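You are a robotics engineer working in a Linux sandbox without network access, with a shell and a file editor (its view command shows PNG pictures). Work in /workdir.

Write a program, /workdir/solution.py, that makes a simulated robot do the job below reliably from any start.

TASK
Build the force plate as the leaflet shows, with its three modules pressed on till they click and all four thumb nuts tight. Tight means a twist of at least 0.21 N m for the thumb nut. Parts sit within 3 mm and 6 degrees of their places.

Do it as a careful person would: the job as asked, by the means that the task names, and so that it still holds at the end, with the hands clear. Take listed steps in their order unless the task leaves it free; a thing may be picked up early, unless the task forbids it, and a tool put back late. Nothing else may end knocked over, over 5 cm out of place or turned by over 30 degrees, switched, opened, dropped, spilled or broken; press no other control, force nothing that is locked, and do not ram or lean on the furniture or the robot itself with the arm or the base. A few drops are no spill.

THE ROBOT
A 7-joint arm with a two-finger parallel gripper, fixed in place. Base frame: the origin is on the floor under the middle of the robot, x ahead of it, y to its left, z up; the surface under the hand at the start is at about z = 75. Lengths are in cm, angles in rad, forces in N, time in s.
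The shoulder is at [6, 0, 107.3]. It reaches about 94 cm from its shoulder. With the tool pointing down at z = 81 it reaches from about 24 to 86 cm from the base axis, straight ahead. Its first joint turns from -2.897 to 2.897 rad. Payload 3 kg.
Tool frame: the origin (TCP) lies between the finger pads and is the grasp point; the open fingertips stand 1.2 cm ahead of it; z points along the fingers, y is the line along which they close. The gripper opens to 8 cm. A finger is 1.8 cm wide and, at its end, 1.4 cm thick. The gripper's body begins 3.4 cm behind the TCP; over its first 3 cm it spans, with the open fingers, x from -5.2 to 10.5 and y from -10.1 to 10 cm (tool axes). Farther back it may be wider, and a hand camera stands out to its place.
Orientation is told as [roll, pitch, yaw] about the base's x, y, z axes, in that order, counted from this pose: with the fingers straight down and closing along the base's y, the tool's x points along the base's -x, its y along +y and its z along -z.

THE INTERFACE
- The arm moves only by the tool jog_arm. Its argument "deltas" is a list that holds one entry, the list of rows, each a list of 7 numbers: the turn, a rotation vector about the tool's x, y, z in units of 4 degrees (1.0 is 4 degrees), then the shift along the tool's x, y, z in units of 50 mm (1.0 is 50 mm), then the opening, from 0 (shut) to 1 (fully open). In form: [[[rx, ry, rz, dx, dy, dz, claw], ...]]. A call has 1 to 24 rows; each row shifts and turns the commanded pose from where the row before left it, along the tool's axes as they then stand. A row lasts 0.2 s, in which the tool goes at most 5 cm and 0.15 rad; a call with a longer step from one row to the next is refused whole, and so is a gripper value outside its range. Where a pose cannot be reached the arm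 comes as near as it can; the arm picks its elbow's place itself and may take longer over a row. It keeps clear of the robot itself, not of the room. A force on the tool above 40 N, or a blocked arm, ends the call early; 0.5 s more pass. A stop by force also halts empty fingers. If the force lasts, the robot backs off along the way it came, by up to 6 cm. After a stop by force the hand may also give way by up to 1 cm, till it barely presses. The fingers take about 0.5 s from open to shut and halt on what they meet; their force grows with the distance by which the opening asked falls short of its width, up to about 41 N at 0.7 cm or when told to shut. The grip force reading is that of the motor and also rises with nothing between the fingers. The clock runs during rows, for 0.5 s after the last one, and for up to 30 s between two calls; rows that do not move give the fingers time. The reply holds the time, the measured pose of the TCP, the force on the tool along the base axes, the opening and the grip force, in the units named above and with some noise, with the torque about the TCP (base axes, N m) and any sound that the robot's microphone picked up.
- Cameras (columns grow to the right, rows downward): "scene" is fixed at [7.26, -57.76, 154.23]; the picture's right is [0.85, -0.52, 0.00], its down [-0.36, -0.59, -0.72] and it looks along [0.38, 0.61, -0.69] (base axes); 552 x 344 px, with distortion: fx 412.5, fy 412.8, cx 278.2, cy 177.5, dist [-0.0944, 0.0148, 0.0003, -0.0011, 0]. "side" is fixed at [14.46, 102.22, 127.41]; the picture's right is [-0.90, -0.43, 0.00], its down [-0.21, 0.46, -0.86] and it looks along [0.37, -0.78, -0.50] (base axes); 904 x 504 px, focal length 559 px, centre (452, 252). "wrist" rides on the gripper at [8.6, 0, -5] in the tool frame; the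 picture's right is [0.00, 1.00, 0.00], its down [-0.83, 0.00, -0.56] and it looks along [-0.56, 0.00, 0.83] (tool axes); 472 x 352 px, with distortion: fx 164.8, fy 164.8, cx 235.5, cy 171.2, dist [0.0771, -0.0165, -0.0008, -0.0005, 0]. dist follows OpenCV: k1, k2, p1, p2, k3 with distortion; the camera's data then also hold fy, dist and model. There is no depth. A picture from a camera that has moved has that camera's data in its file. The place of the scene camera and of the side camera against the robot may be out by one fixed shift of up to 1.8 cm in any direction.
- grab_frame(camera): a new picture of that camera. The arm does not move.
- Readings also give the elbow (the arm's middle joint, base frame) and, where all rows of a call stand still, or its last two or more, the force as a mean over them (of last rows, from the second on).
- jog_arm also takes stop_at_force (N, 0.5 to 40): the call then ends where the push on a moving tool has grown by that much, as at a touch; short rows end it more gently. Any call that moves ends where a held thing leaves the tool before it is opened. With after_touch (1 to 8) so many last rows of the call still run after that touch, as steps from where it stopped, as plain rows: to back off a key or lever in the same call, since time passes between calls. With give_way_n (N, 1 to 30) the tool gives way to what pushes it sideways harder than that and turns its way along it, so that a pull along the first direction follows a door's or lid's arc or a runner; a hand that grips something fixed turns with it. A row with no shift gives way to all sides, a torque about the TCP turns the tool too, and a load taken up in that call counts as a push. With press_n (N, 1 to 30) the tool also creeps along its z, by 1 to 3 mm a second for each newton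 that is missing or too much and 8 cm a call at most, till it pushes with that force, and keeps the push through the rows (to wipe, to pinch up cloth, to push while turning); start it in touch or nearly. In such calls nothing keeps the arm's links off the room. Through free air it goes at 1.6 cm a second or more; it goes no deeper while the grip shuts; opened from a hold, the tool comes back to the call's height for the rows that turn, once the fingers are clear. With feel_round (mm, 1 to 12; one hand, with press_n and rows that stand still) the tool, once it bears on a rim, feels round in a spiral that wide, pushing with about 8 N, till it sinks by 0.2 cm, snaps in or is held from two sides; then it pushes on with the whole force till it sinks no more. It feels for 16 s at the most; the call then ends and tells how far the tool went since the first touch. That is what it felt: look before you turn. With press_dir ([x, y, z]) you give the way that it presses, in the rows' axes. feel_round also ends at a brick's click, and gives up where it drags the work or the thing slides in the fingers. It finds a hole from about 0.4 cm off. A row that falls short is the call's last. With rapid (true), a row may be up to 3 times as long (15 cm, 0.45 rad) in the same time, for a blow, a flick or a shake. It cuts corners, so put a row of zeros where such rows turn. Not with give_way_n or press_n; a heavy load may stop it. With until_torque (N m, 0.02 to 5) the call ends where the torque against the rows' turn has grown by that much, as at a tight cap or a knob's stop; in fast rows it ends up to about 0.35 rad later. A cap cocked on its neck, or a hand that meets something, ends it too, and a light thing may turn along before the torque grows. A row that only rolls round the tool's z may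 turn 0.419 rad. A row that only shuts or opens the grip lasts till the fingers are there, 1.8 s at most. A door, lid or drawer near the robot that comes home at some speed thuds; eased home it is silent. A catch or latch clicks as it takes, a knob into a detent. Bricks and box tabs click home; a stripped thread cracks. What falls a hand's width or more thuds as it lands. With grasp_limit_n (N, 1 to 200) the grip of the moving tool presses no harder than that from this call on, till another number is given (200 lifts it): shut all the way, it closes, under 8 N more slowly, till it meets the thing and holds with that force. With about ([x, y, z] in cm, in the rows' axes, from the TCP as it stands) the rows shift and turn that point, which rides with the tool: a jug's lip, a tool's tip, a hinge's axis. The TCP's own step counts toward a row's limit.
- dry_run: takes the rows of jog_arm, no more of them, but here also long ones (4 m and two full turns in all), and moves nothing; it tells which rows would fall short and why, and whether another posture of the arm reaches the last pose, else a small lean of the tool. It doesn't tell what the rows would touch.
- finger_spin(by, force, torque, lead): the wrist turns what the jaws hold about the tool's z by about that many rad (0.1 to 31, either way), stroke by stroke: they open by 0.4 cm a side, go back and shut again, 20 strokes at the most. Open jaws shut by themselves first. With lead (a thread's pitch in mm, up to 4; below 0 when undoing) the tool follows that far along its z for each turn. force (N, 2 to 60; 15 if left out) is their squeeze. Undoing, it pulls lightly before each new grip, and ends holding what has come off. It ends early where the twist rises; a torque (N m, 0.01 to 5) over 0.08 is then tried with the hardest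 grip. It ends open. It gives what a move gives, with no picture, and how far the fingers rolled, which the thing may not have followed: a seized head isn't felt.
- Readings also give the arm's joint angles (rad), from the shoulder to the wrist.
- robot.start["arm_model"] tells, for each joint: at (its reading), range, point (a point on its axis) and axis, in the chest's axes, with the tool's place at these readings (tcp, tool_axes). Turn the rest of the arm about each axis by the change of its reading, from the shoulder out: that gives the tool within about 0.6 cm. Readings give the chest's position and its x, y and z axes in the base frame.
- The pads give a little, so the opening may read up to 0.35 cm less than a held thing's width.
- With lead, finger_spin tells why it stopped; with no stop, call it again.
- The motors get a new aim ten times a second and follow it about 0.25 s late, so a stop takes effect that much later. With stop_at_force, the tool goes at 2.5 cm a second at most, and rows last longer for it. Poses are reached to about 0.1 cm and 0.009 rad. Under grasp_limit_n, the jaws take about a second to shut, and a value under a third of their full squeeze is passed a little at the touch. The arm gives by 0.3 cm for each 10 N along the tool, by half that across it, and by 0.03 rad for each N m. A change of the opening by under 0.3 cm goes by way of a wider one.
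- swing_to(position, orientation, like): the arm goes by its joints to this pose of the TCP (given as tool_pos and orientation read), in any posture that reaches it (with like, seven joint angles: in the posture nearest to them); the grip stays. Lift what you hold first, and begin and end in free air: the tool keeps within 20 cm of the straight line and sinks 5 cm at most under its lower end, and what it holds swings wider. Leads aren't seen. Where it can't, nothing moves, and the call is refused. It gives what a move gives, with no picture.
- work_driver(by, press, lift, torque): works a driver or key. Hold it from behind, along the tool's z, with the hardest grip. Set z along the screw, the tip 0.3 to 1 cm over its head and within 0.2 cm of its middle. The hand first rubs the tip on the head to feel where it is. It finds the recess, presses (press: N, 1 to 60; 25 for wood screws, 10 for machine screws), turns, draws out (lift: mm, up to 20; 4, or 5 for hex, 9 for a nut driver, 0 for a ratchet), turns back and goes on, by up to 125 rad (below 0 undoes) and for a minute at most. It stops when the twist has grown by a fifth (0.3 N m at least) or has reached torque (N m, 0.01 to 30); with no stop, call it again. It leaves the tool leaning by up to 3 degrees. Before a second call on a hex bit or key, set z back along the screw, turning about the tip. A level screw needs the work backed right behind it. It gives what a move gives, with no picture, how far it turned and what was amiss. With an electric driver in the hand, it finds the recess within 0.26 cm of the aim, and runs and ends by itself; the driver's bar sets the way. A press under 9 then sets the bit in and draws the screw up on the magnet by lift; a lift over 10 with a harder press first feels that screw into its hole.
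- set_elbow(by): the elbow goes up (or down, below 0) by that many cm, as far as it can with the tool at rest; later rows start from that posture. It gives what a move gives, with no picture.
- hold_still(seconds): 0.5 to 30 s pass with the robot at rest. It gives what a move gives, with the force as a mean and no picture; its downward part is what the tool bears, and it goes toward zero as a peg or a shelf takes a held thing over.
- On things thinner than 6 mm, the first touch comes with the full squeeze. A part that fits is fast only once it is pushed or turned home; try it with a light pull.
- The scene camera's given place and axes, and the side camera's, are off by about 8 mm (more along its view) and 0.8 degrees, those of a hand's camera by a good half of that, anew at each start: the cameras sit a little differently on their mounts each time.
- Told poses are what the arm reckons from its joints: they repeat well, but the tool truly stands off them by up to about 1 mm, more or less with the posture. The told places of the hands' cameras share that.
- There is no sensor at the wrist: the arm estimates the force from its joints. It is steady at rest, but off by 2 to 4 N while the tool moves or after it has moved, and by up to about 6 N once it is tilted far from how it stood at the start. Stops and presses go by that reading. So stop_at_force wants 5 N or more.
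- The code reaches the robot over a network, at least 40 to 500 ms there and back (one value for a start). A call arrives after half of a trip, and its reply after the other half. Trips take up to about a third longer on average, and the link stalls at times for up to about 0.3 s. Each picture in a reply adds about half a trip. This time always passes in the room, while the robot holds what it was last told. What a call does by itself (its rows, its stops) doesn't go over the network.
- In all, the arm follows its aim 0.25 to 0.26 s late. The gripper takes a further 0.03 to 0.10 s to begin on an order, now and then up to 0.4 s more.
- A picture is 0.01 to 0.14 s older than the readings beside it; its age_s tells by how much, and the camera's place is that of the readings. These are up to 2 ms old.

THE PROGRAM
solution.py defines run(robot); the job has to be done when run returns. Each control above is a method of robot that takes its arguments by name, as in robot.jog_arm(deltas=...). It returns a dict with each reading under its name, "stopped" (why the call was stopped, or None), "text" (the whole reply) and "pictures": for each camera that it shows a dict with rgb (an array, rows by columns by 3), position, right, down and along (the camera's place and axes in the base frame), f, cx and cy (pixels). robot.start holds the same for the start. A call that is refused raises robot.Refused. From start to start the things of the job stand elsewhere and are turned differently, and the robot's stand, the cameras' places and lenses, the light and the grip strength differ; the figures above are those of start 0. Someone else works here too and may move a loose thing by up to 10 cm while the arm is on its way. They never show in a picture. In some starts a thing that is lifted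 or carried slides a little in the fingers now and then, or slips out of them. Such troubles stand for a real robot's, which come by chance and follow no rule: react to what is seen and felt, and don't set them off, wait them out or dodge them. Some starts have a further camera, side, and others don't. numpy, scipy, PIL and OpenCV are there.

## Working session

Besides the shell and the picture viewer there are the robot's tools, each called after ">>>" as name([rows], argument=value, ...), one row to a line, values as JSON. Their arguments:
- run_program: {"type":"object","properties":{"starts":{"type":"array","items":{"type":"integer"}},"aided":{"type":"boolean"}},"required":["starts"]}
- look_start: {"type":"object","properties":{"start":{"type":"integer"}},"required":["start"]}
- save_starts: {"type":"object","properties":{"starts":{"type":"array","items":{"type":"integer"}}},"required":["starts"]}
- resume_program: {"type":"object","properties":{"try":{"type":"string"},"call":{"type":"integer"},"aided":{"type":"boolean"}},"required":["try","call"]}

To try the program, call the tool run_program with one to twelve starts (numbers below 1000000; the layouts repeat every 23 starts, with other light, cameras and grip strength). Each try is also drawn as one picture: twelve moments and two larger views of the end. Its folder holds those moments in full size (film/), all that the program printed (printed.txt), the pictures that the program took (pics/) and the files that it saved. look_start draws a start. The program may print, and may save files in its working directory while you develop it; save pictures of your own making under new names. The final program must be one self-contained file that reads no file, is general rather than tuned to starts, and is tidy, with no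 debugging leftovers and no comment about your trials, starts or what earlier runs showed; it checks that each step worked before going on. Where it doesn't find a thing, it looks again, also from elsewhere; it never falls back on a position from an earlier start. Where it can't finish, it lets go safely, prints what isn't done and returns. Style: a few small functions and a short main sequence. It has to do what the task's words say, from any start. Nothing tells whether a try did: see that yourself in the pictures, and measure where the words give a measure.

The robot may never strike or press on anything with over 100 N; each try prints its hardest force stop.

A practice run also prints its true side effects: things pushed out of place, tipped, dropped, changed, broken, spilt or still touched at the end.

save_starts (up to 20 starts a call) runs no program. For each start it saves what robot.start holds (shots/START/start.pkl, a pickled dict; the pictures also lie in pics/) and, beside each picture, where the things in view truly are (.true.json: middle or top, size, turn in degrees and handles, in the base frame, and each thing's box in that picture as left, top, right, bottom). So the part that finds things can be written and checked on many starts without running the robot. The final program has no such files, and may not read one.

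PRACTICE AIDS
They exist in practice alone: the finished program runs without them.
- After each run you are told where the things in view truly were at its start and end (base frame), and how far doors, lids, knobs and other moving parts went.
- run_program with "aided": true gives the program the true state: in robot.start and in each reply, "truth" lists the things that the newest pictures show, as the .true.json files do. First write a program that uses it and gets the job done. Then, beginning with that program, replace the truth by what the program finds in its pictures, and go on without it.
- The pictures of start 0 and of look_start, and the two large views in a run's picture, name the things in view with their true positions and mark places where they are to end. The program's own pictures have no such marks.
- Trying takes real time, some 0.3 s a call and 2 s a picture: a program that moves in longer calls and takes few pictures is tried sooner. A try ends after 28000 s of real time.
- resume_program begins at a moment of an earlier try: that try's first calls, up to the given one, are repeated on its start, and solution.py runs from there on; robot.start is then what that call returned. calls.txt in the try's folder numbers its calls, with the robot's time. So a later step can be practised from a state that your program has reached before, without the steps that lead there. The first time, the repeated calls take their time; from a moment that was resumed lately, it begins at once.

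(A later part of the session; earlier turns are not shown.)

>>> run_program(starts=[123,130,127,131,124,111,120,146,154,132,133,134])

```text
start 123: the program ran to its end; ended at 1336 s after 801 calls; force stops 0; side effects: none; picture: runs/042_start123/film.png
truly, at the start (base frame, cm): force plate base middle [45.2, 19.7, 77.6], turned -92.0 degrees; load ring middle [66.6, -17.2, 76.1], turned -19.0 degrees; load ring middle [58.9, -30.1, 76.1], turned -174.0 degrees; load ring middle [73.6, -11.2, 76.1], turned 87.0 degrees; load ring middle [53.7, -4.2, 76.1], turned -70.0 degrees; deck plate middle [47.5, 60.2, 78.1], turned 163.0 degrees; fence peg middle [58.4, 7.6, 76.8], turned 96.0 degrees; fence peg middle [35.9, -20.0, 76.8], turned 76.0 degrees; fence peg middle [54.8, -12.8, 76.8], turned -125.0 degrees; fence peg middle [49.0, -2.9, 76.8], turned 159.0 degrees; vibration sensor middle [45.3, -22.9, 77.1], turned -107.0 degrees; vibration sensor middle [40.2, -28.7, 77.1], turned 149.0 degrees; backing board middle [41.5, 68.3, 75.6], turned 17.0 degrees; pine test piece middle [40.5, 42.3, 77.2], turned 86.0 degrees; amplifier module middle [30.1, 26.3, 75.9], turned -61.0 degrees; battery module middle [34.2, -31.8, 76.5], turned -3.0 degrees
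truly, at the end (base frame, cm): force plate base middle [44.9, 19.7, 77.6], turned -93.0 degrees; load ring middle [50.7, 8.9, 77.3], turned 24.0 degrees; load ring middle [51.5, 29.9, 77.3], turned -131.0 degrees; load ring middle [43.2, 30.3, 77.3], turned 174.0 degrees; load ring middle [42.3, 9.3, 77.3], turned -43.0 degrees; deck plate middle [46.9, 19.6, 80.0], turned 87.0 degrees; fence peg middle [50.2, 23.0, 79.5], turned 123.0 degrees; fence peg middle [43.8, 16.1, 79.5], turned 131.0 degrees; fence peg middle [44.1, 23.3, 79.5], turned -82.0 degrees; fence peg middle [49.8, 15.9, 79.5], turned -174.0 degrees; vibration sensor middle [47.4, 30.1, 79.9], turned 10.0 degrees; vibration sensor middle [46.4, 9.1, 79.9], turned -79.0 degrees; backing board middle [47.0, 19.6, 79.6], turned -93.0 degrees; pine test piece middle [46.9, 19.6, 82.4], turned 87.0 degrees; amplifier module middle [46.9, 19.6, 77.1], turned -93.0 degrees; battery module middle [37.8, 24.2, 77.8], turned 88.0 degrees
The force plate is built.

start 130: the program ran to its end; ended at 1212 s after 789 calls; force stops 1, the hardest at 40 N; side effects: none; picture: runs/042_start130/film.png
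truly, at the start (base frame, cm): force plate base middle [42.4, 35.4, 77.6], turned -45.0 degrees; load ring middle [74.5, 33.9, 76.1], turned -88.0 degrees; load ring middle [83.5, 7.5, 76.1], turned -42.0 degrees; load ring middle [53.7, 44.9, 76.1], turned -68.0 degrees; load ring middle [64.1, 19.4, 76.1], turned -96.0 degrees; deck plate middle [21.8, 60.0, 78.1], turned -69.0 degrees; fence peg middle [34.3, 17.9, 76.8], turned -106.0 degrees; fence peg middle [49.8, 0.1, 76.8], turned -147.0 degrees; fence peg middle [57.9, 0.7, 76.8], turned 87.0 degrees; fence peg middle [70.7, 8.0, 76.8], turned -165.0 degrees; vibration sensor middle [67.9, 31.6, 77.1], turned -172.0 degrees; vibration sensor middle [80.2, 22.4, 77.1], turned 111.0 degrees; backing board middle [1.3, 65.9, 75.6], turned 49.0 degrees; pine test piece middle [14.2, 42.7, 77.2], turned -38.0 degrees; amplifier module middle [63.4, -5.8, 75.9], turned 64.0 degrees; battery module middle [74.8, -5.6, 76.5], turned -100.0 degrees
truly, at the end (base frame, cm): force plate base middle [42.2, 35.3, 77.6], turned -45.0 degrees; load ring middle [33.3, 41.1, 77.3], turned -73.0 degrees; load ring middle [54.0, 32.2, 77.3], turned 107.0 degrees; load ring middle [48.1, 26.4, 77.3], turned 23.0 degrees; load ring middle [39.3, 47.1, 77.3], turned -52.0 degrees; deck plate middle [43.6, 36.7, 80.0], turned 135.0 degrees; fence peg middle [39.0, 37.1, 79.5], turned -89.0 degrees; fence peg middle [44.1, 32.0, 79.5], turned -70.0 degrees; fence peg middle [48.3, 36.3, 79.5], turned 132.0 degrees; fence peg middle [43.3, 41.4, 79.5], turned -97.0 degrees; vibration sensor middle [51.1, 29.4, 79.9], turned 142.0 degrees; vibration sensor middle [36.2, 44.1, 79.9], turned 52.0 degrees; backing board middle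 [43.6, 36.8, 79.6], turned 135.0 degrees; pine test piece middle [43.6, 36.8, 82.4], turned -44.0 degrees; amplifier module middle [43.7, 36.7, 77.1], turned 135.0 degrees; battery module middle [34.0, 33.1, 77.7], turned -45.0 degrees
The force plate is built.

start 127: the program ran to its end; ended at 1462 s after 967 calls; force stops 0; side effects: none; picture: runs/042_start127/film.png
truly, at the start (base frame, cm): force plate base middle [63.5, 31.7, 77.6], turned -112.0 degrees; load ring middle [80.0, -9.1, 76.1], turned -172.0 degrees; load ring middle [55.3, -6.3, 76.1], turned 177.0 degrees; load ring middle [45.9, 23.5, 76.1], turned 67.0 degrees; load ring middle [83.1, -14.7, 76.1], turned 7.0 degrees; deck plate middle [64.9, 67.5, 78.2], turned -126.0 degrees; fence peg middle [61.9, 4.9, 76.8], turned 25.0 degrees; fence peg middle [55.0, 8.0, 76.8], turned 62.0 degrees; fence peg middle [59.2, -11.7, 76.8], turned -79.0 degrees; fence peg middle [73.0, -20.2, 76.8], turned 149.0 degrees; vibration sensor middle [58.1, -1.1, 77.1], turned -171.0 degrees; vibration sensor middle [55.1, 12.1, 77.1], turned 162.0 degrees; backing board middle [46.9, 70.8, 75.6], turned -122.0 degrees; pine test piece middle [44.7, 57.2, 77.2], turned 153.0 degrees; amplifier module middle [62.4, -5.7, 75.9], turned -175.0 degrees; battery module middle [63.0, -24.2, 76.5], turned -83.0 degrees
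truly, at the end (base frame, cm): force plate base middle [63.4, 31.7, 77.6], turned -112.0 degrees; load ring middle [57.5, 22.8, 77.3], turned -180.0 degrees; load ring middle [73.1, 39.1, 77.3], turned 120.0 degrees; load ring middle [65.3, 42.2, 77.3], turned 103.0 degrees; load ring middle [65.3, 19.7, 77.3], turned 69.0 degrees; deck plate middle [65.2, 31.1, 80.0], turned -112.0 degrees; fence peg middle [63.7, 35.6, 79.5], turned 155.0 degrees; fence peg middle [66.7, 26.6, 79.5], turned 76.0 degrees; fence peg middle [69.4, 33.3, 79.5], turned -74.0 degrees; fence peg middle [61.1, 28.9, 79.5], turned -177.0 degrees; vibration sensor middle [61.3, 21.4, 79.9], turned -95.0 degrees; vibration sensor middle [69.2, 40.8, 79.9], turned -144.0 degrees; backing board middle [65.3, 31.0, 79.6], turned 67.0 degrees; pine test piece middle [65.3, 31.0, 82.4], turned 68.0 degrees; amplifier module middle [65.3, 31.0, 77.1], turned -112.0 degrees; battery module middle [58.1, 38.4, 77.7], turned -112.0 degrees
amplifier module: it slipped out of the fingers; trying again
amplifier module: it slipped out of the fingers; trying again
amplifier module: it slipped out of the fingers; trying again
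fence peg: it slipped out of the fingers; trying again
The force plate is built.

start 131: the program ran to its end; ended at 1464 s after 948 calls; force stops 0; side effects: none; picture: runs/042_start131/film.png
truly, at the start (base frame, cm): force plate base middle [47.3, 35.9, 77.6], turned -3.0 degrees; load ring middle [45.5, 4.8, 76.1], turned -30.0 degrees; load ring middle [42.8, -3.3, 76.1], turned -154.0 degrees; load ring middle [54.0, -12.6, 76.1], turned -88.0 degrees; load ring middle [81.9, -5.4, 76.1], turned 75.0 degrees; deck plate middle [45.9, 76.1, 77.4], turned -159.0 degrees; fence peg middle [42.0, 14.2, 76.8], turned -19.0 degrees; fence peg middle [50.2, -2.6, 76.8], turned -154.0 degrees; fence peg middle [51.0, 8.1, 76.8], turned -83.0 degrees; fence peg middle [37.8, 21.7, 76.8], turned -148.0 degrees; vibration sensor middle [66.9, -15.0, 77.1], turned -17.0 degrees; vibration sensor middle [75.1, 2.0, 77.1], turned 153.0 degrees; backing board middle [39.4, 68.2, 75.6], turned -76.0 degrees; pine test piece middle [42.3, 52.5, 77.2], turned 151.0 degrees; amplifier module middle [39.2, -22.2, 75.9], turned -104.0 degrees; battery module middle [32.3, 2.1, 76.5], turned -11.0 degrees
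truly, at the end (base frame, cm): force plate base middle [47.1, 35.8, 77.6], turned -3.0 degrees; load ring middle [57.9, 41.4, 77.3], turned 12.0 degrees; load ring middle [36.5, 34.3, 77.3], turned -112.0 degrees; load ring middle [37.0, 42.6, 77.3], turned -18.0 degrees; load ring middle [57.4, 33.0, 77.3], turned 116.0 degrees; deck plate middle [47.2, 37.8, 80.0], turned 177.0 degrees; fence peg middle [43.5, 34.9, 79.5], turned 4.0 degrees; fence peg middle [50.9, 40.6, 79.5], turned -112.0 degrees; fence peg middle [43.7, 41.0, 79.5], turned -53.0 degrees; fence peg middle [50.6, 34.5, 79.5], turned -136.0 degrees; vibration sensor middle [36.7, 38.3, 79.9], turned -138.0 degrees; vibration sensor middle [57.7, 37.3, 79.9], turned 150.0 degrees; backing board middle [47.2, 37.8, 79.6], turned -3.0 degrees; pine test piece middle [47.2, 37.8, 82.4], turned 177.0 degrees; amplifier module middle [47.2, 37.8, 77.1], turned -3.0 degrees; battery module middle [42.5, 28.7, 77.7], turned 176.0 degrees
thumb nut: it slipped out of the fingers; trying again
vibration sensor: it slipped out of the fingers; trying again
vibration sensor: it slipped out of the fingers; trying again
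radio module: it slipped out of the fingers; trying again
The force plate is built.

start 124: the program ran to its end; ended at 1359 s after 892 calls; force stops 0; side effects: none; picture: runs/042_start124/film.png
truly, at the start (base frame, cm): force plate base middle [56.0, 26.0, 77.6], turned -89.0 degrees; load ring middle [58.0, -1.6, 76.1], turned 94.0 degrees; load ring middle [70.1, 27.4, 76.1], turned 14.0 degrees; load ring middle [50.0, -2.5, 76.1], turned -42.0 degrees; load ring middle [42.5, -12.9, 76.1], turned -78.0 degrees; deck plate middle [48.1, 72.3, 77.8], turned -18.0 degrees; fence peg middle [59.6, -9.3, 76.8], turned 19.0 degrees; fence peg middle [36.9, 26.4, 76.8], turned -143.0 degrees; fence peg middle [73.4, 10.3, 76.8], turned 62.0 degrees; fence peg middle [74.2, 17.9, 76.8], turned 117.0 degrees; vibration sensor middle [39.8, 11.8, 77.1], turned 26.0 degrees; vibration sensor middle [67.6, -25.9, 77.1], turned -123.0 degrees; backing board middle [44.2, 68.2, 75.6], turned -99.0 degrees; pine test piece middle [47.8, 50.3, 77.2], turned -118.0 degrees; amplifier module middle [39.2, 34.7, 75.9], turned 42.0 degrees; battery module middle [51.4, -13.7, 76.5], turned -6.0 degrees
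truly, at the end (base frame, cm): force plate base middle [55.9, 26.0, 77.6], turned -89.0 degrees; load ring middle [62.0, 36.5, 77.3], turned 138.0 degrees; load ring middle [62.1, 15.5, 77.3], turned 59.0 degrees; load ring middle [53.5, 36.4, 77.3], turned -11.0 degrees; load ring middle [53.7, 15.4, 77.3], turned -38.0 degrees; deck plate middle [57.9, 26.0, 80.0], turned -89.0 degrees; fence peg middle [54.7, 29.5, 79.5], turned 65.0 degrees; fence peg middle [60.9, 29.7, 79.5], turned -157.0 degrees; fence peg middle [60.9, 22.5, 79.5], turned 64.0 degrees; fence peg middle [54.9, 22.3, 79.5], turned -136.0 degrees; vibration sensor middle [57.7, 36.5, 79.9], turned 97.0 degrees; vibration sensor middle [58.1, 15.5, 79.9], turned -16.0 degrees; backing board middle [57.8, 26.0, 79.6], turned -89.0 degrees; pine test piece middle [58.0, 26.0, 82.4], turned -89.0 degrees; amplifier module middle [57.9, 26.0, 77.1], turned 91.0 degrees; battery module middle [48.4, 30.1, 77.7], turned -89.0 degrees
thumb nut: the arm has come to the end of its reach; trying again
fence peg: it slipped out of the fingers; trying again
solution.py:1692: UserWarning: Gimbal lock detected. Setting third angle to zero since it is not possible to uniquely determine all angles.
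  try: f(*a, **k)
The force plate is built.

start 111: the program ran to its end; ended at 1357 s after 803 calls; force stops 0; side effects: none; picture: runs/042_start111/film.png
truly, at the start (base frame, cm): force plate base middle [45.9, 38.9, 77.6], turned -45.0 degrees; load ring middle [37.6, 18.0, 76.1], turned 0.0 degrees; load ring middle [54.0, 14.7, 76.1], turned 131.0 degrees; load ring middle [58.6, 23.1, 76.1], turned -9.0 degrees; load ring middle [66.9, -6.8, 76.1], turned 89.0 degrees; deck plate middle [26.6, 74.1, 78.0], turned 51.0 degrees; fence peg middle [53.8, 6.1, 76.8], turned -57.0 degrees; fence peg middle [81.9, 25.6, 76.8], turned 14.0 degrees; fence peg middle [79.3, 10.2, 76.8], turned 128.0 degrees; fence peg middle [79.3, 35.4, 76.8], turned 101.0 degrees; vibration sensor middle [72.2, 12.1, 77.1], turned -98.0 degrees; vibration sensor middle [72.9, -0.2, 77.1], turned 1.0 degrees; backing board middle [8.5, 61.6, 75.6], turned -103.0 degrees; pine test piece middle [22.1, 41.0, 77.2], turned 133.0 degrees; amplifier module middle [62.4, 2.9, 75.9], turned 94.0 degrees; battery module middle [68.5, 17.9, 76.5], turned 22.0 degrees
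truly, at the end (base frame, cm): force plate base middle [45.8, 38.8, 77.6], turned -45.0 degrees; load ring middle [42.8, 50.7, 77.3], turned 72.0 degrees; load ring middle [57.5, 35.7, 77.3], turned 180.0 degrees; load ring middle [36.8, 44.7, 77.3], turned 20.0 degrees; load ring middle [51.6, 29.8, 77.3], turned 119.0 degrees; deck plate middle [47.2, 40.1, 80.0], turned -45.0 degrees; fence peg middle [51.8, 39.7, 79.5], turned -13.0 degrees; fence peg middle [46.8, 44.8, 79.5], turned 44.0 degrees; fence peg middle [47.6, 35.4, 79.5], turned -158.0 degrees; fence peg middle [42.4, 40.5, 79.5], turned 101.0 degrees; vibration sensor middle [39.8, 47.5, 79.9], turned 20.0 degrees; vibration sensor middle [54.6, 32.6, 79.9], turned -44.0 degrees; backing board middle [47.1, 40.1, 79.6], turned -45.0 degrees; pine test piece middle [47.2, 40.0, 82.4], turned 135.0 degrees; amplifier module middle [47.2, 40.2, 77.1], turned 135.0 degrees; battery module middle [37.5, 36.5, 77.8], turned -46.0 degrees
load ring: it is not seen where it was; trying again
The force plate is built.

start 120: the program ran to its end; ended at 1149 s after 772 calls; force stops 0; side effects: none; picture: runs/042_start120/film.png
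truly, at the start (base frame, cm): force plate base middle [50.2, 49.6, 77.6], turned -45.0 degrees; load ring middle [40.3, 29.5, 76.1], turned -24.0 degrees; load ring middle [91.4, 13.1, 76.1], turned 141.0 degrees; load ring middle [74.6, 18.5, 76.1], turned 88.0 degrees; load ring middle [71.3, 4.9, 76.1], turned -141.0 degrees; deck plate middle [13.1, 76.5, 76.6], turned 103.0 degrees; fence peg middle [73.2, 49.3, 76.8], turned 159.0 degrees; fence peg middle [69.6, 55.2, 76.8], turned 82.0 degrees; fence peg middle [64.9, 21.2, 76.8], turned 23.0 degrees; fence peg middle [63.3, 10.6, 76.8], turned 48.0 degrees; vibration sensor middle [65.6, 53.7, 77.1], turned 13.0 degrees; vibration sensor middle [53.5, 18.6, 77.1], turned 170.0 degrees; backing board middle [28.7, 59.9, 75.6], turned 50.0 degrees; pine test piece middle [54.2, 66.6, 77.2], turned -46.0 degrees; amplifier module middle [39.2, 38.8, 75.9], turned 176.0 degrees; battery module middle [73.3, 10.8, 76.5], turned 117.0 degrees
truly, at the end (base frame, cm): force plate base middle [50.2, 49.6, 77.6], turned -46.0 degrees; load ring middle [47.2, 61.4, 77.3], turned -9.0 degrees; load ring middle [56.0, 40.5, 77.3], turned -40.0 degrees; load ring middle [41.2, 55.5, 77.3], turned 133.0 degrees; load ring middle [61.9, 46.5, 77.3], turned -97.0 degrees; deck plate middle [51.6, 51.1, 80.0], turned -45.0 degrees; fence peg middle [56.3, 50.7, 79.5], turned 90.0 degrees; fence peg middle [51.2, 55.7, 79.5], turned 89.0 degrees; fence peg middle [51.9, 46.4, 79.5], turned 89.0 degrees; fence peg middle [46.8, 51.5, 79.5], turned 88.0 degrees; vibration sensor middle [58.9, 43.6, 79.9], turned -5.0 degrees; vibration sensor middle [44.2, 58.6, 79.9], turned -84.0 degrees; backing board middle [51.6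, 51.1, 79.6], turned 134.0 degrees; pine test piece middle [51.5, 51.0, 82.4], turned -46.0 degrees; amplifier module middle [51.6, 51.0, 77.1], turned 134.0 degrees; battery module middle [42.0, 47.5, 77.8], turned 135.0 degrees
amplifier module: it is not seen where it was; trying again
The force plate is built.

start 146: the program ran to its end; ended at 1607 s after 1295 calls; force stops 3, the hardest at 40 N; side effects: none; picture: runs/042_start146/film.png
truly, at the start (base frame, cm): force plate base middle [45.2, 19.7, 77.6], turned -92.0 degrees; load ring middle [66.6, -17.2, 76.1], turned -19.0 degrees; load ring middle [58.9, -30.1, 76.1], turned -174.0 degrees; load ring middle [73.6, -11.2, 76.1], turned 87.0 degrees; load ring middle [53.7, -4.2, 76.1], turned -70.0 degrees; deck plate middle [47.5, 60.2, 78.1], turned 163.0 degrees; fence peg middle [58.4, 7.6, 76.8], turned 96.0 degrees; fence peg middle [35.9, -20.0, 76.8], turned 76.0 degrees; fence peg middle [54.8, -12.8, 76.8], turned -125.0 degrees; fence peg middle [49.0, -2.9, 76.8], turned 159.0 degrees; vibration sensor middle [45.3, -22.9, 77.1], turned -107.0 degrees; vibration sensor middle [40.2, -28.7, 77.1], turned 149.0 degrees; backing board middle [41.5, 68.3, 75.6], turned 17.0 degrees; pine test piece middle [40.5, 42.3, 77.2], turned 86.0 degrees; amplifier module middle [30.1, 26.3, 75.9], turned -61.0 degrees; battery module middle [34.2, -31.8, 76.5], turned -3.0 degrees
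truly, at the end (base frame, cm): force plate base middle [45.1, 19.7, 77.6], turned -92.0 degrees; load ring middle [42.5, 9.2, 77.3], turned 25.0 degrees; load ring middle [51.1, 9.0, 77.3], turned -146.0 degrees; load ring middle [43.3, 30.2, 77.3], turned 175.0 degrees; load ring middle [51.6, 29.9, 77.3], turned -27.0 degrees; deck plate middle [47.1, 19.5, 80.0], turned 88.0 degrees; fence peg middle [50.2, 23.0, 79.5], turned 123.0 degrees; fence peg middle [50.0, 15.8, 79.5], turned 119.0 degrees; fence peg middle [44.1, 23.2, 79.5], turned -82.0 degrees; fence peg middle [43.9, 16.0, 79.5], turned -173.0 degrees; vibration sensor middle [47.4, 30.0, 79.9], turned 12.0 degrees; vibration sensor middle [46.6, 9.1, 79.9], turned -78.0 degrees; backing board middle [47.1, 19.5, 79.6], turned -92.0 degrees; pine test piece middle [47.0, 19.6, 82.4], turned 88.0 degrees; amplifier module middle [47.1, 19.6, 77.1], turned -92.0 degrees; battery module middle [38.0, 24.1, 77.8], turned -92.0 degrees
battery module: it slipped out of the fingers; trying again
battery module: it slipped out of the fingers; trying again
battery module: it slipped out of the fingers; trying again
battery module: it slipped out of the fingers; trying again
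radio module: the arm has come to the end of its reach; trying again
~~~~~~~~~~~~^^^^^^
  File "solution.py", line 1143, in places_to_look
    found = [item for view in self.views for item in self.identify(view, kind, 32)]
                                                     ~~~~~~~~~~~~~^^^^^^^^^^^^^^^^
  File "solution.py", line 1698, in g
    r = f(*a, **k)
  File "solution.py", line 1161, in identify
    found = [item for item in recognise(view, kind, radius, self.floor, kind in self.fallen)
                              ~~~~~~~~~^^^^^^^^^^^^^^^^^^^^^^^^^^^^^^^^^^^^^^^^^^^^^^^^^^^^^
  File "solution.py", line 526, in recognise
    for score, rough in spot(view, kind, radius, floor, fallen)[:20 if fallen else 10]:
                        ~~~~^^^^^^^^^^^^^^^^^^^^^^^^^^^^^^^^^^^
  File "solution.py", line 401, in spot
    own = np.uint8(view.label(kind.colour) == 3)
                   ^^^^^^^^^^
AttributeError: 'NoneType' object has no attribute 'label'

start 154: the program ran to its end; ended at 1238 s after 791 calls; force stops 0; side effects: none; picture: runs/042_start154/film.png
truly, at the start (base frame, cm): force plate base middle [47.3, 35.9, 77.6], turned -3.0 degrees; load ring middle [45.5, 4.8, 76.1], turned -30.0 degrees; load ring middle [42.8, -3.3, 76.1], turned -154.0 degrees; load ring middle [54.0, -12.5, 76.1], turned -88.0 degrees; load ring middle [81.9, -5.4, 76.1], turned 75.0 degrees; deck plate middle [45.8, 76.2, 77.4], turned -159.0 degrees; fence peg middle [42.0, 14.2, 76.8], turned -19.0 degrees; fence peg middle [50.2, -2.6, 76.8], turned -154.0 degrees; fence peg middle [51.0, 8.1, 76.8], turned -83.0 degrees; fence peg middle [37.8, 21.7, 76.8], turned -148.0 degrees; vibration sensor middle [66.9, -15.0, 77.1], turned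 -17.0 degrees; vibration sensor middle [75.1, 2.0, 77.1], turned 153.0 degrees; backing board middle [39.4, 68.2, 75.6], turned -76.0 degrees; pine test piece middle [42.3, 52.6, 77.2], turned 151.0 degrees; amplifier module middle [39.2, -22.2, 75.9], turned -104.0 degrees; battery module middle [32.3, 2.1, 76.5], turned -11.0 degrees
truly, at the end (base frame, cm): force plate base middle [47.1, 35.8, 77.6], turned -4.0 degrees; load ring middle [58.0, 41.3, 77.3], turned 11.0 degrees; load ring middle [37.1, 42.7, 77.3], turned -97.0 degrees; load ring middle [57.5, 33.0, 77.3], turned -4.0 degrees; load ring middle [36.5, 34.3, 77.3], turned 116.0 degrees; deck plate middle [47.3, 37.9, 80.0], turned 176.0 degrees; fence peg middle [43.9, 41.2, 79.5], turned -7.0 degrees; fence peg middle [43.4, 35.1, 79.5], turned -114.0 degrees; fence peg middle [51.1, 40.7, 79.5], turned -56.0 degrees; fence peg middle [50.7, 34.7, 79.5], turned -138.0 degrees; vibration sensor middle [36.8, 38.6, 79.9], turned -6.0 degrees; vibration sensor middle [57.8, 37.2, 79.9], turned 150.0 degrees; backing board middle [47.1, 37.9, 79.6], turned -4.0 degrees; pine test piece middle [47.3, 37.9, 82.4], turned 176.0 degrees; amplifier module middle [47.3, 37.8, 77.1], turned -4.0 degrees; battery module middle [42.5, 28.8, 77.8], turned 176.0 degrees
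load ring: it is not seen where it was; trying again
The force plate is built.

start 132: the program ran to its end; ended at 1380 s after 859 calls; force stops 0; side effects: none; picture: runs/042_start132/film.png
truly, at the start (base frame, cm): force plate base middle [47.2, 35.1, 77.6], turned -48.0 degrees; load ring middle [43.7, 13.2, 76.1], turned -19.0 degrees; load ring middle [62.0, -2.5, 76.1], turned 140.0 degrees; load ring middle [79.8, -6.9, 76.1], turned 173.0 degrees; load ring middle [91.6, 2.0, 76.1], turned -78.0 degrees; deck plate middle [15.3, 68.4, 77.7], turned -165.0 degrees; fence peg middle [67.6, 12.6, 76.8], turned -106.0 degrees; fence peg middle [62.9, 43.1, 76.8], turned 87.0 degrees; fence peg middle [55.6, 5.3, 76.8], turned 76.0 degrees; fence peg middle [46.0, 8.4, 76.8], turned -121.0 degrees; vibration sensor middle [68.2, 16.2, 75.9], turned -57.0 degrees; vibration sensor middle [77.9, 31.5, 77.1], turned 42.0 degrees; backing board middle [24.9, 49.3, 75.6], turned 35.0 degrees; pine test piece middle [29.8, 25.2, 77.2], turned 148.0 degrees; amplifier module middle [48.9, 3.5, 75.9], turned -159.0 degrees; battery module middle [61.0, 16.4, 76.5], turned -99.0 degrees
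truly, at the end (base frame, cm): force plate base middle [47.2, 35.1, 77.6], turned -49.0 degrees; load ring middle [52.5, 25.8, 77.3], turned -8.0 degrees; load ring middle [38.6, 41.5, 77.3], turned -164.0 degrees; load ring middle [44.9, 47.1, 77.3], turned -131.0 degrees; load ring middle [58.8, 31.3, 77.3], turned 159.0 degrees; deck plate middle [48.7, 36.4, 80.0], turned 131.0 degrees; fence peg middle [48.8, 31.7, 79.5], turned -51.0 degrees; fence peg middle [44.0, 37.1, 79.5], turned 126.0 degrees; fence peg middle [48.6, 41.1, 79.5], turned 145.0 degrees; fence peg middle [53.3, 35.7, 79.5], turned -99.0 degrees; vibration sensor middle [41.7, 44.3, 79.9], turned -46.0 degrees; vibration sensor middle [55.6, 28.5, 79.9], turned -118.0 degrees; backing board middle [48.5, 36.5, 79.6], turned 131.0 degrees; pine test piece middle [48.7, 36.4, 82.4], turned 131.0 degrees; amplifier module middle [48.6, 36.4, 77.2], turned -49.0 degrees; battery module middle [38.9, 33.4, 77.8], turned -49.0 degrees
amplifier module: it is not seen where it was; trying again
amplifier module: something is in the way of the fingers; trying again
The force plate is built.

start 133: the program ran to its end; ended at 1277 s after 814 calls; force stops 1, the hardest at 40 N; side effects: none; picture: runs/042_start133/film.png
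truly, at the start (base frame, cm): force plate base middle [40.4, 39.6, 77.6], turned -108.0 degrees; load ring middle [55.9, 16.4, 76.1], turned 88.0 degrees; load ring middle [90.2, 7.1, 76.1], turned -19.0 degrees; load ring middle [42.0, 10.8, 76.1], turned 99.0 degrees; load ring middle [80.1, 37.7, 76.1], turned -152.0 degrees; deck plate middle [13.9, 69.4, 77.8], turned 88.0 degrees; fence peg middle [65.6, 18.5, 76.8], turned -60.0 degrees; fence peg middle [58.9, 24.0, 76.8], turned -32.0 degrees; fence peg middle [72.4, 28.3, 76.8], turned 0.0 degrees; fence peg middle [55.1, 26.5, 76.8], turned -27.0 degrees; vibration sensor middle [81.4, 24.1, 77.1], turned 35.0 degrees; vibration sensor middle [71.2, -0.7, 77.1], turned -107.0 degrees; backing board middle [2.2, 62.4, 75.6], turned -119.0 degrees; pine test piece middle [11.6, 45.1, 77.2], turned -31.0 degrees; amplifier module middle [51.2, 10.1, 75.9], turned 120.0 degrees; battery module middle [58.4, 4.0, 76.5], turned -112.0 degrees
truly, at the end (base frame, cm): force plate base middle [40.2, 39.6, 77.6], turned -108.0 degrees; load ring middle [41.4, 50.3, 77.3], turned 130.0 degrees; load ring middle [42.8, 27.7, 77.3], turned 126.0 degrees; load ring middle [49.3, 47.6, 77.3], turned 111.0 degrees; load ring middle [34.9, 30.3, 77.3], turned -123.0 degrees; deck plate middle [42.1, 38.9, 80.0], turned 72.0 degrees; fence peg middle [40.3, 43.2, 79.5], turned -28.0 degrees; fence peg middle [43.8, 34.5, 79.5], turned -19.0 degrees; fence peg middle [46.1, 41.4, 79.5], turned 25.0 degrees; fence peg middle [38.0, 36.4, 79.5], turned -31.0 degrees; vibration sensor middle [45.4, 48.9, 79.9], turned 120.0 degrees; vibration sensor middle [38.8, 29.0, 79.9], turned -36.0 degrees; backing board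 middle [42.1, 38.8, 79.6], turned -108.0 degrees; pine test piece middle [42.0, 39.0, 82.4], turned -108.0 degrees; amplifier module middle [42.1, 39.0, 77.1], turned 71.0 degrees; battery module middle [34.5, 45.9, 77.7], turned -108.0 degrees
The force plate is built.

start 134: the program ran to its end; ended at 1259 s after 838 calls; force stops 0; side effects: none; picture: runs/042_start134/film.png
truly, at the start (base frame, cm): force plate base middle [45.9, 38.9, 77.6], turned -45.0 degrees; load ring middle [37.6, 18.0, 76.1], turned 0.0 degrees; load ring middle [54.0, 14.7, 76.1], turned 131.0 degrees; load ring middle [58.6, 23.1, 76.1], turned -9.0 degrees; load ring middle [66.9, -6.8, 76.1], turned 89.0 degrees; deck plate middle [26.6, 74.1, 78.0], turned 51.0 degrees; fence peg middle [53.8, 6.1, 76.8], turned -57.0 degrees; fence peg middle [81.9, 25.6, 76.8], turned 14.0 degrees; fence peg middle [79.3, 10.2, 76.8], turned 128.0 degrees; fence peg middle [79.3, 35.4, 76.8], turned 101.0 degrees; vibration sensor middle [72.2, 12.1, 77.1], turned -98.0 degrees; vibration sensor middle [72.9, -0.2, 77.1], turned 1.0 degrees; backing board middle [8.5, 61.6, 75.6], turned -103.0 degrees; pine test piece middle [22.1, 41.0, 77.2], turned 133.0 degrees; amplifier module middle [62.4, 2.9, 75.9], turned 94.0 degrees; battery module middle [68.5, 17.9, 76.5], turned 22.0 degrees
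truly, at the end (base frame, cm): force plate base middle [45.8, 38.9, 77.6], turned -45.0 degrees; load ring middle [57.7, 35.8, 77.3], turned 45.0 degrees; load ring middle [36.8, 44.8, 77.3], turned 177.0 degrees; load ring middle [42.8, 50.7, 77.3], turned 20.0 degrees; load ring middle [51.7, 29.9, 77.3], turned 121.0 degrees; deck plate middle [47.2, 40.3, 80.0], turned -45.0 degrees; fence peg middle [47.6, 35.6, 79.5], turned 31.0 degrees; fence peg middle [42.5, 40.7, 79.5], turned 150.0 degrees; fence peg middle [51.9, 40.0, 79.5], turned 178.0 degrees; fence peg middle [46.8, 45.0, 79.5], turned -11.0 degrees; vibration sensor middle [39.7, 47.8, 79.9], turned 22.0 degrees; vibration sensor middle [54.7, 33.0, 79.9], turned -45.0 degrees; backing board middle [47.3, 40.2, 79.6], turned -44.0 degrees; pine test piece middle [47.3, 40.3, 82.4], turned 136.0 degrees; amplifier module middle [47.2, 40.3, 77.1], turned 136.0 degrees; battery module middle [37.7, 36.7, 77.8], turned -45.0 degrees
The force plate is built.
```

```bash
cd /workdir; f=runs/042_start146/out.txt; n=$(grep -n "^MOUNT 18" $f | cut -d: -f1); tail -n +$n $f | grep -vE "^ #[0-9]+ (dry  |PIC)" | grep -E "^[A-Z]|out of reach|stopped in row .*limit|ident" | cut -c1-260 | tail -90
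```

```text
  ident [(0.82, [34.2, -31.7, 76.4])]
FOUND battery module [34.18, -31.68, 74.9] [0.0, 0.0, -3.3]
APPROACH 18 battery module t 1133.7 real 1772 call 776
PLAN battery module 20 cost 1.3 [-48.3, 42.4, 77.1, -45.0, -0.0, 0.0] open 6.0 
PLAN battery module 20 cost 1.3 [-48.4, 42.5, 77.0, -44.8, -4.7, -5.3] open 6.0 
PUT_IN 18 battery module t 1147.0 real 1788 call 785
PRINT battery module: it slipped out of the fingers; trying again
PUT_BACK 18  t 1152.6 real 1795 call 787
EXAMINE battery module [46.3  6.2 75. ] real 1797
  ident [(0.8, [40.7, 3.3, 76.4])]
  ident [(0.87, [40.8, 3.3, 76.5])]
STUDY battery module 5 score 0.76 [40.78, 3.24, 77.98] [-180.0, -0.0, 176.0] low -0.02
FOUND battery module [40.78, 3.24, 77.98] [-180.0, -0.0, 176.0]
APPROACH 18 battery module t 1173.4 real 1823 call 808
PLAN battery module 563 cost 2.7 [5.3, 34.9, 76.8, 80.7, 29.6, -4.9] open 6.8 STAGE
PLAN battery module 554 cost 2.7 [5.2, 34.9, 76.8, 81.1, 29.6, -4.8] open 6.8 STAGE
SET_DOWN 18  t 1220.4 real 1887 call 817
PUT_BACK 18  t 1232.0 real 1905 call 823
EXAMINE battery module [ 48.  -28.4  75. ] real 1907
  ident [(0.83, [48.0, -27.9, 76.3])]
STUDY battery module 5 score 0.62 [47.93, -29.39, 76.28] [-90.0, 0.0, -1.1] low -0.02
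FOUND battery module [47.93, -29.39, 76.28] [-90.0, 0.0, -1.1]
APPROACH 18 battery module t 1269.1 real 1939 call 847
PLAN battery module 790 cost 12.3 [-33.6, 50.4, 77.2, 126.2, -37.0, -34.3] open 7.1 STAGE
SET_DOWN 18  t 1286.3 real 1958 call 853
PRINT battery module: it slipped out of the fingers; trying again
PUT_BACK 18  t 1292.8 real 1965 call 855
EXAMINE battery module [ 75.  -25.8  75. ] real 1968
  ident [(0.78, [76.2, -31.3, 76.4])]
  ident [(0.83, [76.2, -31.3, 76.4])]
STUDY battery module 5 score 0.66 [76.27, -31.27, 74.87] [-0.0, 0.0, 128.0] low -0.13
FOUND battery module [76.27, -31.27, 74.87] [-0.0, 0.0, 128.0]
APPROACH 18 battery module t 1319.6 real 1992 call 877
PLAN battery module 6 cost 0.2 [-24.0, 76.9, 77.1, 61.9, 0.0, -0.0] open 6.8 
PLAN battery module 6 cost 0.0 [-24.0, 76.9, 77.0, 61.6, 5.1, -2.9] open 6.8 
PUT_IN 18 battery module t 1336.6 real 2007 call 887
PRINT battery module: it slipped out of the fingers; trying again
PUT_BACK 18  t 1339.6 real 2010 call 889
EXAMINE battery module [ 64.5 -23.9  75. ] real 2012
  ident [(0.76, [75.6, -32.8, 76.3])]
  ident [(0.84, [75.6, -32.8, 76.3])]
STUDY battery module 5 score 0.63 [74.33, -33.54, 76.26] [90.0, 0.0, 121.3] low -0.04
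FOUND battery module [74.33, -33.54, 76.26] [90.0, 0.0, 121.3]
APPROACH 18 battery module t 1365.3 real 2033 call 911
PLAN battery module 531 cost 0.2 [-25.2, 76.9, 76.5, 56.5, -0.0, -0.0] open 6.8 STAGE
SET_DOWN 18  t 1386.0 real 2050 call 918
PUT_BACK 18  t 1394.2 real 2061 call 923
EXAMINE battery module [ 73.9 -17.1  75. ] real 2063
  ident [(0.83, [73.7, -17.3, 76.3])]
STUDY battery module 5 score 0.68 [73.01, -18.62, 76.26] [90.0, 0.0, 150.1] low -0.04
FOUND battery module [73.01, -18.62, 76.26] [90.0, 0.0, 150.1]
APPROACH 18 battery module t 1419.8 real 2082 call 942
PLAN battery module 638 cost 0.0 [-14.3, 69.9, 76.5, 74.4, -0.0, -0.0] open 6.8 STAGE
PRINT battery module: it slipped out of the fingers; trying again
PUT_BACK 18  t 1439.0 real 2100 call 948
EXAMINE battery module [ 73.7 -17.3  75. ] real 2102
  ident [(0.82, [73.4, -17.9, 76.2])]
STUDY battery module 5 score 0.65 [72.52, -19.12, 76.22] [90.0, 0.0, 143.9] low -0.08
FOUND battery module [72.52, -19.12, 76.22] [90.0, 0.0, 143.9]
APPROACH 18 battery module t 1464.8 real 2124 call 967
PLAN battery module 683 cost 0.0 [-14.9, 69.7, 76.5, -21.2, -0.0, 0.0] open 4.6 STAGE
SET_DOWN 18  t 1486.8 real 2144 call 974
PUT_BACK 18  t 1496.8 real 2154 call 979
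EXAMINE battery module [ 44. -26.  75.] real 2155
  ident [(0.83, [44.0, -26.3, 76.3])]
STUDY battery module 5 score 0.59 [43.87, -27.75, 76.24] [-90.0, -0.0, -4.3] low -0.06
FOUND battery module [43.87, -27.75, 76.24] [-90.0, -0.0, -4.3]
APPROACH 18 battery module t 1517.9 real 2173 call 997
PLAN battery module 727 cost 3.2 [-34.7, 46.2, 76.8, -59.6, -25.9, -15.2] open 6.8 STAGE
PLAN battery module 322 cost 4.8 [-34.8, 46.3, 76.8, 120.5, -43.2, -25.2] open 6.8 
PUT_IN 18 battery module t 1551.8 real 2201 call 1008
HELD battery module sup 0.94 0.94 move [0.0, 0.0, 0.0] [-0.0, 0.0, -0.0]
HOST base [0.75] [0.0, 0.11, 0.06, -0.03, 0.09, -0.27]
WORKED battery module 0.18 [-0.31, 0.01, -0.01, -0.01, 0.03, -0.01]
HOST base [0.69] [-0.02, 0.03, 0.01, 0.01, 0.04, -0.0]
PROUD battery module 0.2 [0.84, 0.78]
MOUNT 19 radio module t 1576.0 real 2255 call 1023
EXAMINE radio module [ 50.5 -13.3  76.3] real 2256
FOUND radio module None
EXAMINE radio module [43.   9.7 80.3] real 2264
FOUND radio module None
SCAN 0.0
 #1292 24  1603.7 [37.62, 24.05, 86.59] [0.002, -0.602, -0.039] F [-1.4, 1.1, 4.7] T [-0.08, 0.16, -0.05] g 7.96 0.1 q [-1.6, 2.8, -2.1, 1.5, 1.9]  {'out of reach, approached as far as the arm can': "row 2 (row 2: the arm would meet the robot's body; short by 
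PRINT radio module: the arm has come to the end of its reach; trying again
PUT_BACK 19  t 1603.7 real 2335 call 1292
PRINT ~~~~~~~~~~~~^^^^^^
    found = [item for view in self.views for item in self.identify(view, kind, 32)]
  File "solution.py", line 1161, in identify
AttributeError: 'NoneType' object has no attribute 'label'
END real 2337
```

```bash
cd /workdir; grep -B8 -A3 "out of reach" runs/042_start124/out.txt | cut -c1-330; echo; grep -B8 -A3 "out of reach" runs/042_start146/out.txt | cut -c1-330
```

```text
TIGHTEN 7 thumb nut t 446.3 real 704 call 302
 #303 dry  (0.4s)
 #304 24  452.0 [61.92, 36.69, 89.11] [0.002, -0.003, -3.079] F [0.3, 1.0, -1.8] T [-0.12, -0.01, 0.15] g 3.77 0.1 q [-1.7, 1.6, -1.3, 1.4, -2.0]   (2.7s)
 #305 6  453.8 [61.88, 36.8, 84.06] [0.0, -0.002, -2.564] F [-0.5, -0.5, 1.3] T [-0.07, -0.06, 0.31] g 3.77 0.0 q [-1.8, 1.6, -1.4, 1.4, -2.5]   (0.9s)
 #306 7 {'stop_at_force': 10} 455.7 [61.88, 36.69, 80.91] [0.0, -0.002, -2.564] F [-0.5, -1.5, 0.2] T [0.29, 0.01, 0.13] g 3.77 0.2 q [-1.8, 1.6, -1.4, 1.3, -2.5]   (1.0s)
  short 0.01
 #307 1  456.5 [61.87, 36.7, 80.89] [0.0, -0.002, -2.564] F [-0.9, -1.2, -0.1] T [0.29, -0.02, 0.17] g 3.77 0.0 q [-1.8, 1.6, -1.4, 1.3, -2.5]   (1.0s)
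 #308 1  457.4 [61.97, 36.56, 80.87] [0.009, -0.002, -2.564] F [2.3, -3.6, -1.2] T [-0.08, -0.02, 0.23] g 2.92 35.0 q [-1.8, 1.6, -1.4, 1.3, -2.5]   (1.8s)
 #309 12  460.4 [61.97, 36.58, 80.75] [-0.002, 0.0, -0.907] F [1.8, -1.8, -0.7] T [-0.01, 0.01, 0.21] g 2.9 34.9 q [-2.0, 1.6, -1.2, 1.1, 2.1]  {'out of reach, approached as far as the arm can': 'row 12 (row 12: joint 1, 7 at its end (1 is at the shoulder); short by 0.1 cm and 0.087 rad)'} (9.7s)
PRINT thumb nut: the arm has come to the end of its reach; trying again
PUT_BACK 7  t 460.4 real 722 call 309
 #310 1  461.3 [61.89, 36.64, 80.86] [-0.002, 0.0, -0.904] F [0.5, -1.6, -1.7] T [0.08, 0.15, 0.06] g 3.8 0.0 q [-2.0, 1.6, -1.2, 1.1, 2.1]   (1.2s)

 #1284 dry row 1 (row 1: the arm would meet the robot's body; short by 2.6 cm and 0.0 rad; another posture of the arm reaches the last pose) (0.3s)
 #1285 dry row 1 (row 1: the arm would meet the robot's body; short by 2.6 cm and 0.0 rad; another posture of the arm reaches the last pose) (0.3s)
 #1286 dry row 1 (row 1: the arm would meet the robot's body; short by 2.6 cm and 0.0 rad; another posture of the arm reaches the last pose) (0.5s)
 #1287 dry row 1 (row 1: the arm would meet the robot's body; short by 2.6 cm and 0.0 rad; another posture of the arm reaches the last pose) (0.3s)
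 #1288 dry row 1 (row 1: the arm would meet the robot's body; short by 2.6 cm and 0.0 rad; another posture of the arm reaches the last pose) (0.3s)
 #1289 dry row 1 (row 1: the arm would meet the robot's body; short by 2.6 cm and 0.0 rad; another posture of the arm reaches the last pose) (0.4s)
 #1290 dry row 1 (row 1: the arm would meet the robot's body; short by 2.6 cm and 0.0 rad; another posture of the arm reaches the last pose) (0.3s)
 #1291 dry  (0.2s)
 #1292 24  1603.7 [37.62, 24.05, 86.59] [0.002, -0.602, -0.039] F [-1.4, 1.1, 4.7] T [-0.08, 0.16, -0.05] g 7.96 0.1 q [-1.6, 2.8, -2.1, 1.5, 1.9]  {'out of reach, approached as far as the arm can': "row 2 (row 2: the arm would meet the robot's body; short by 2.4 cm and 0.0 rad)"} (0.7s)
PRINT radio module: the arm has come to the end of its reach; trying again
PUT_BACK 19  t 1603.7 real 2335 call 1292
 #1293 1  1604.5 [37.63, 24.05, 86.6] [0.002, -0.602, -0.039] F [-1.2, 0.9, 4.8] T [-0.06, 0.18, -0.05] g 7.96 0.1 q [-1.6, 2.8, -2.1, 1.5, 1.9]   (0.5s)
```

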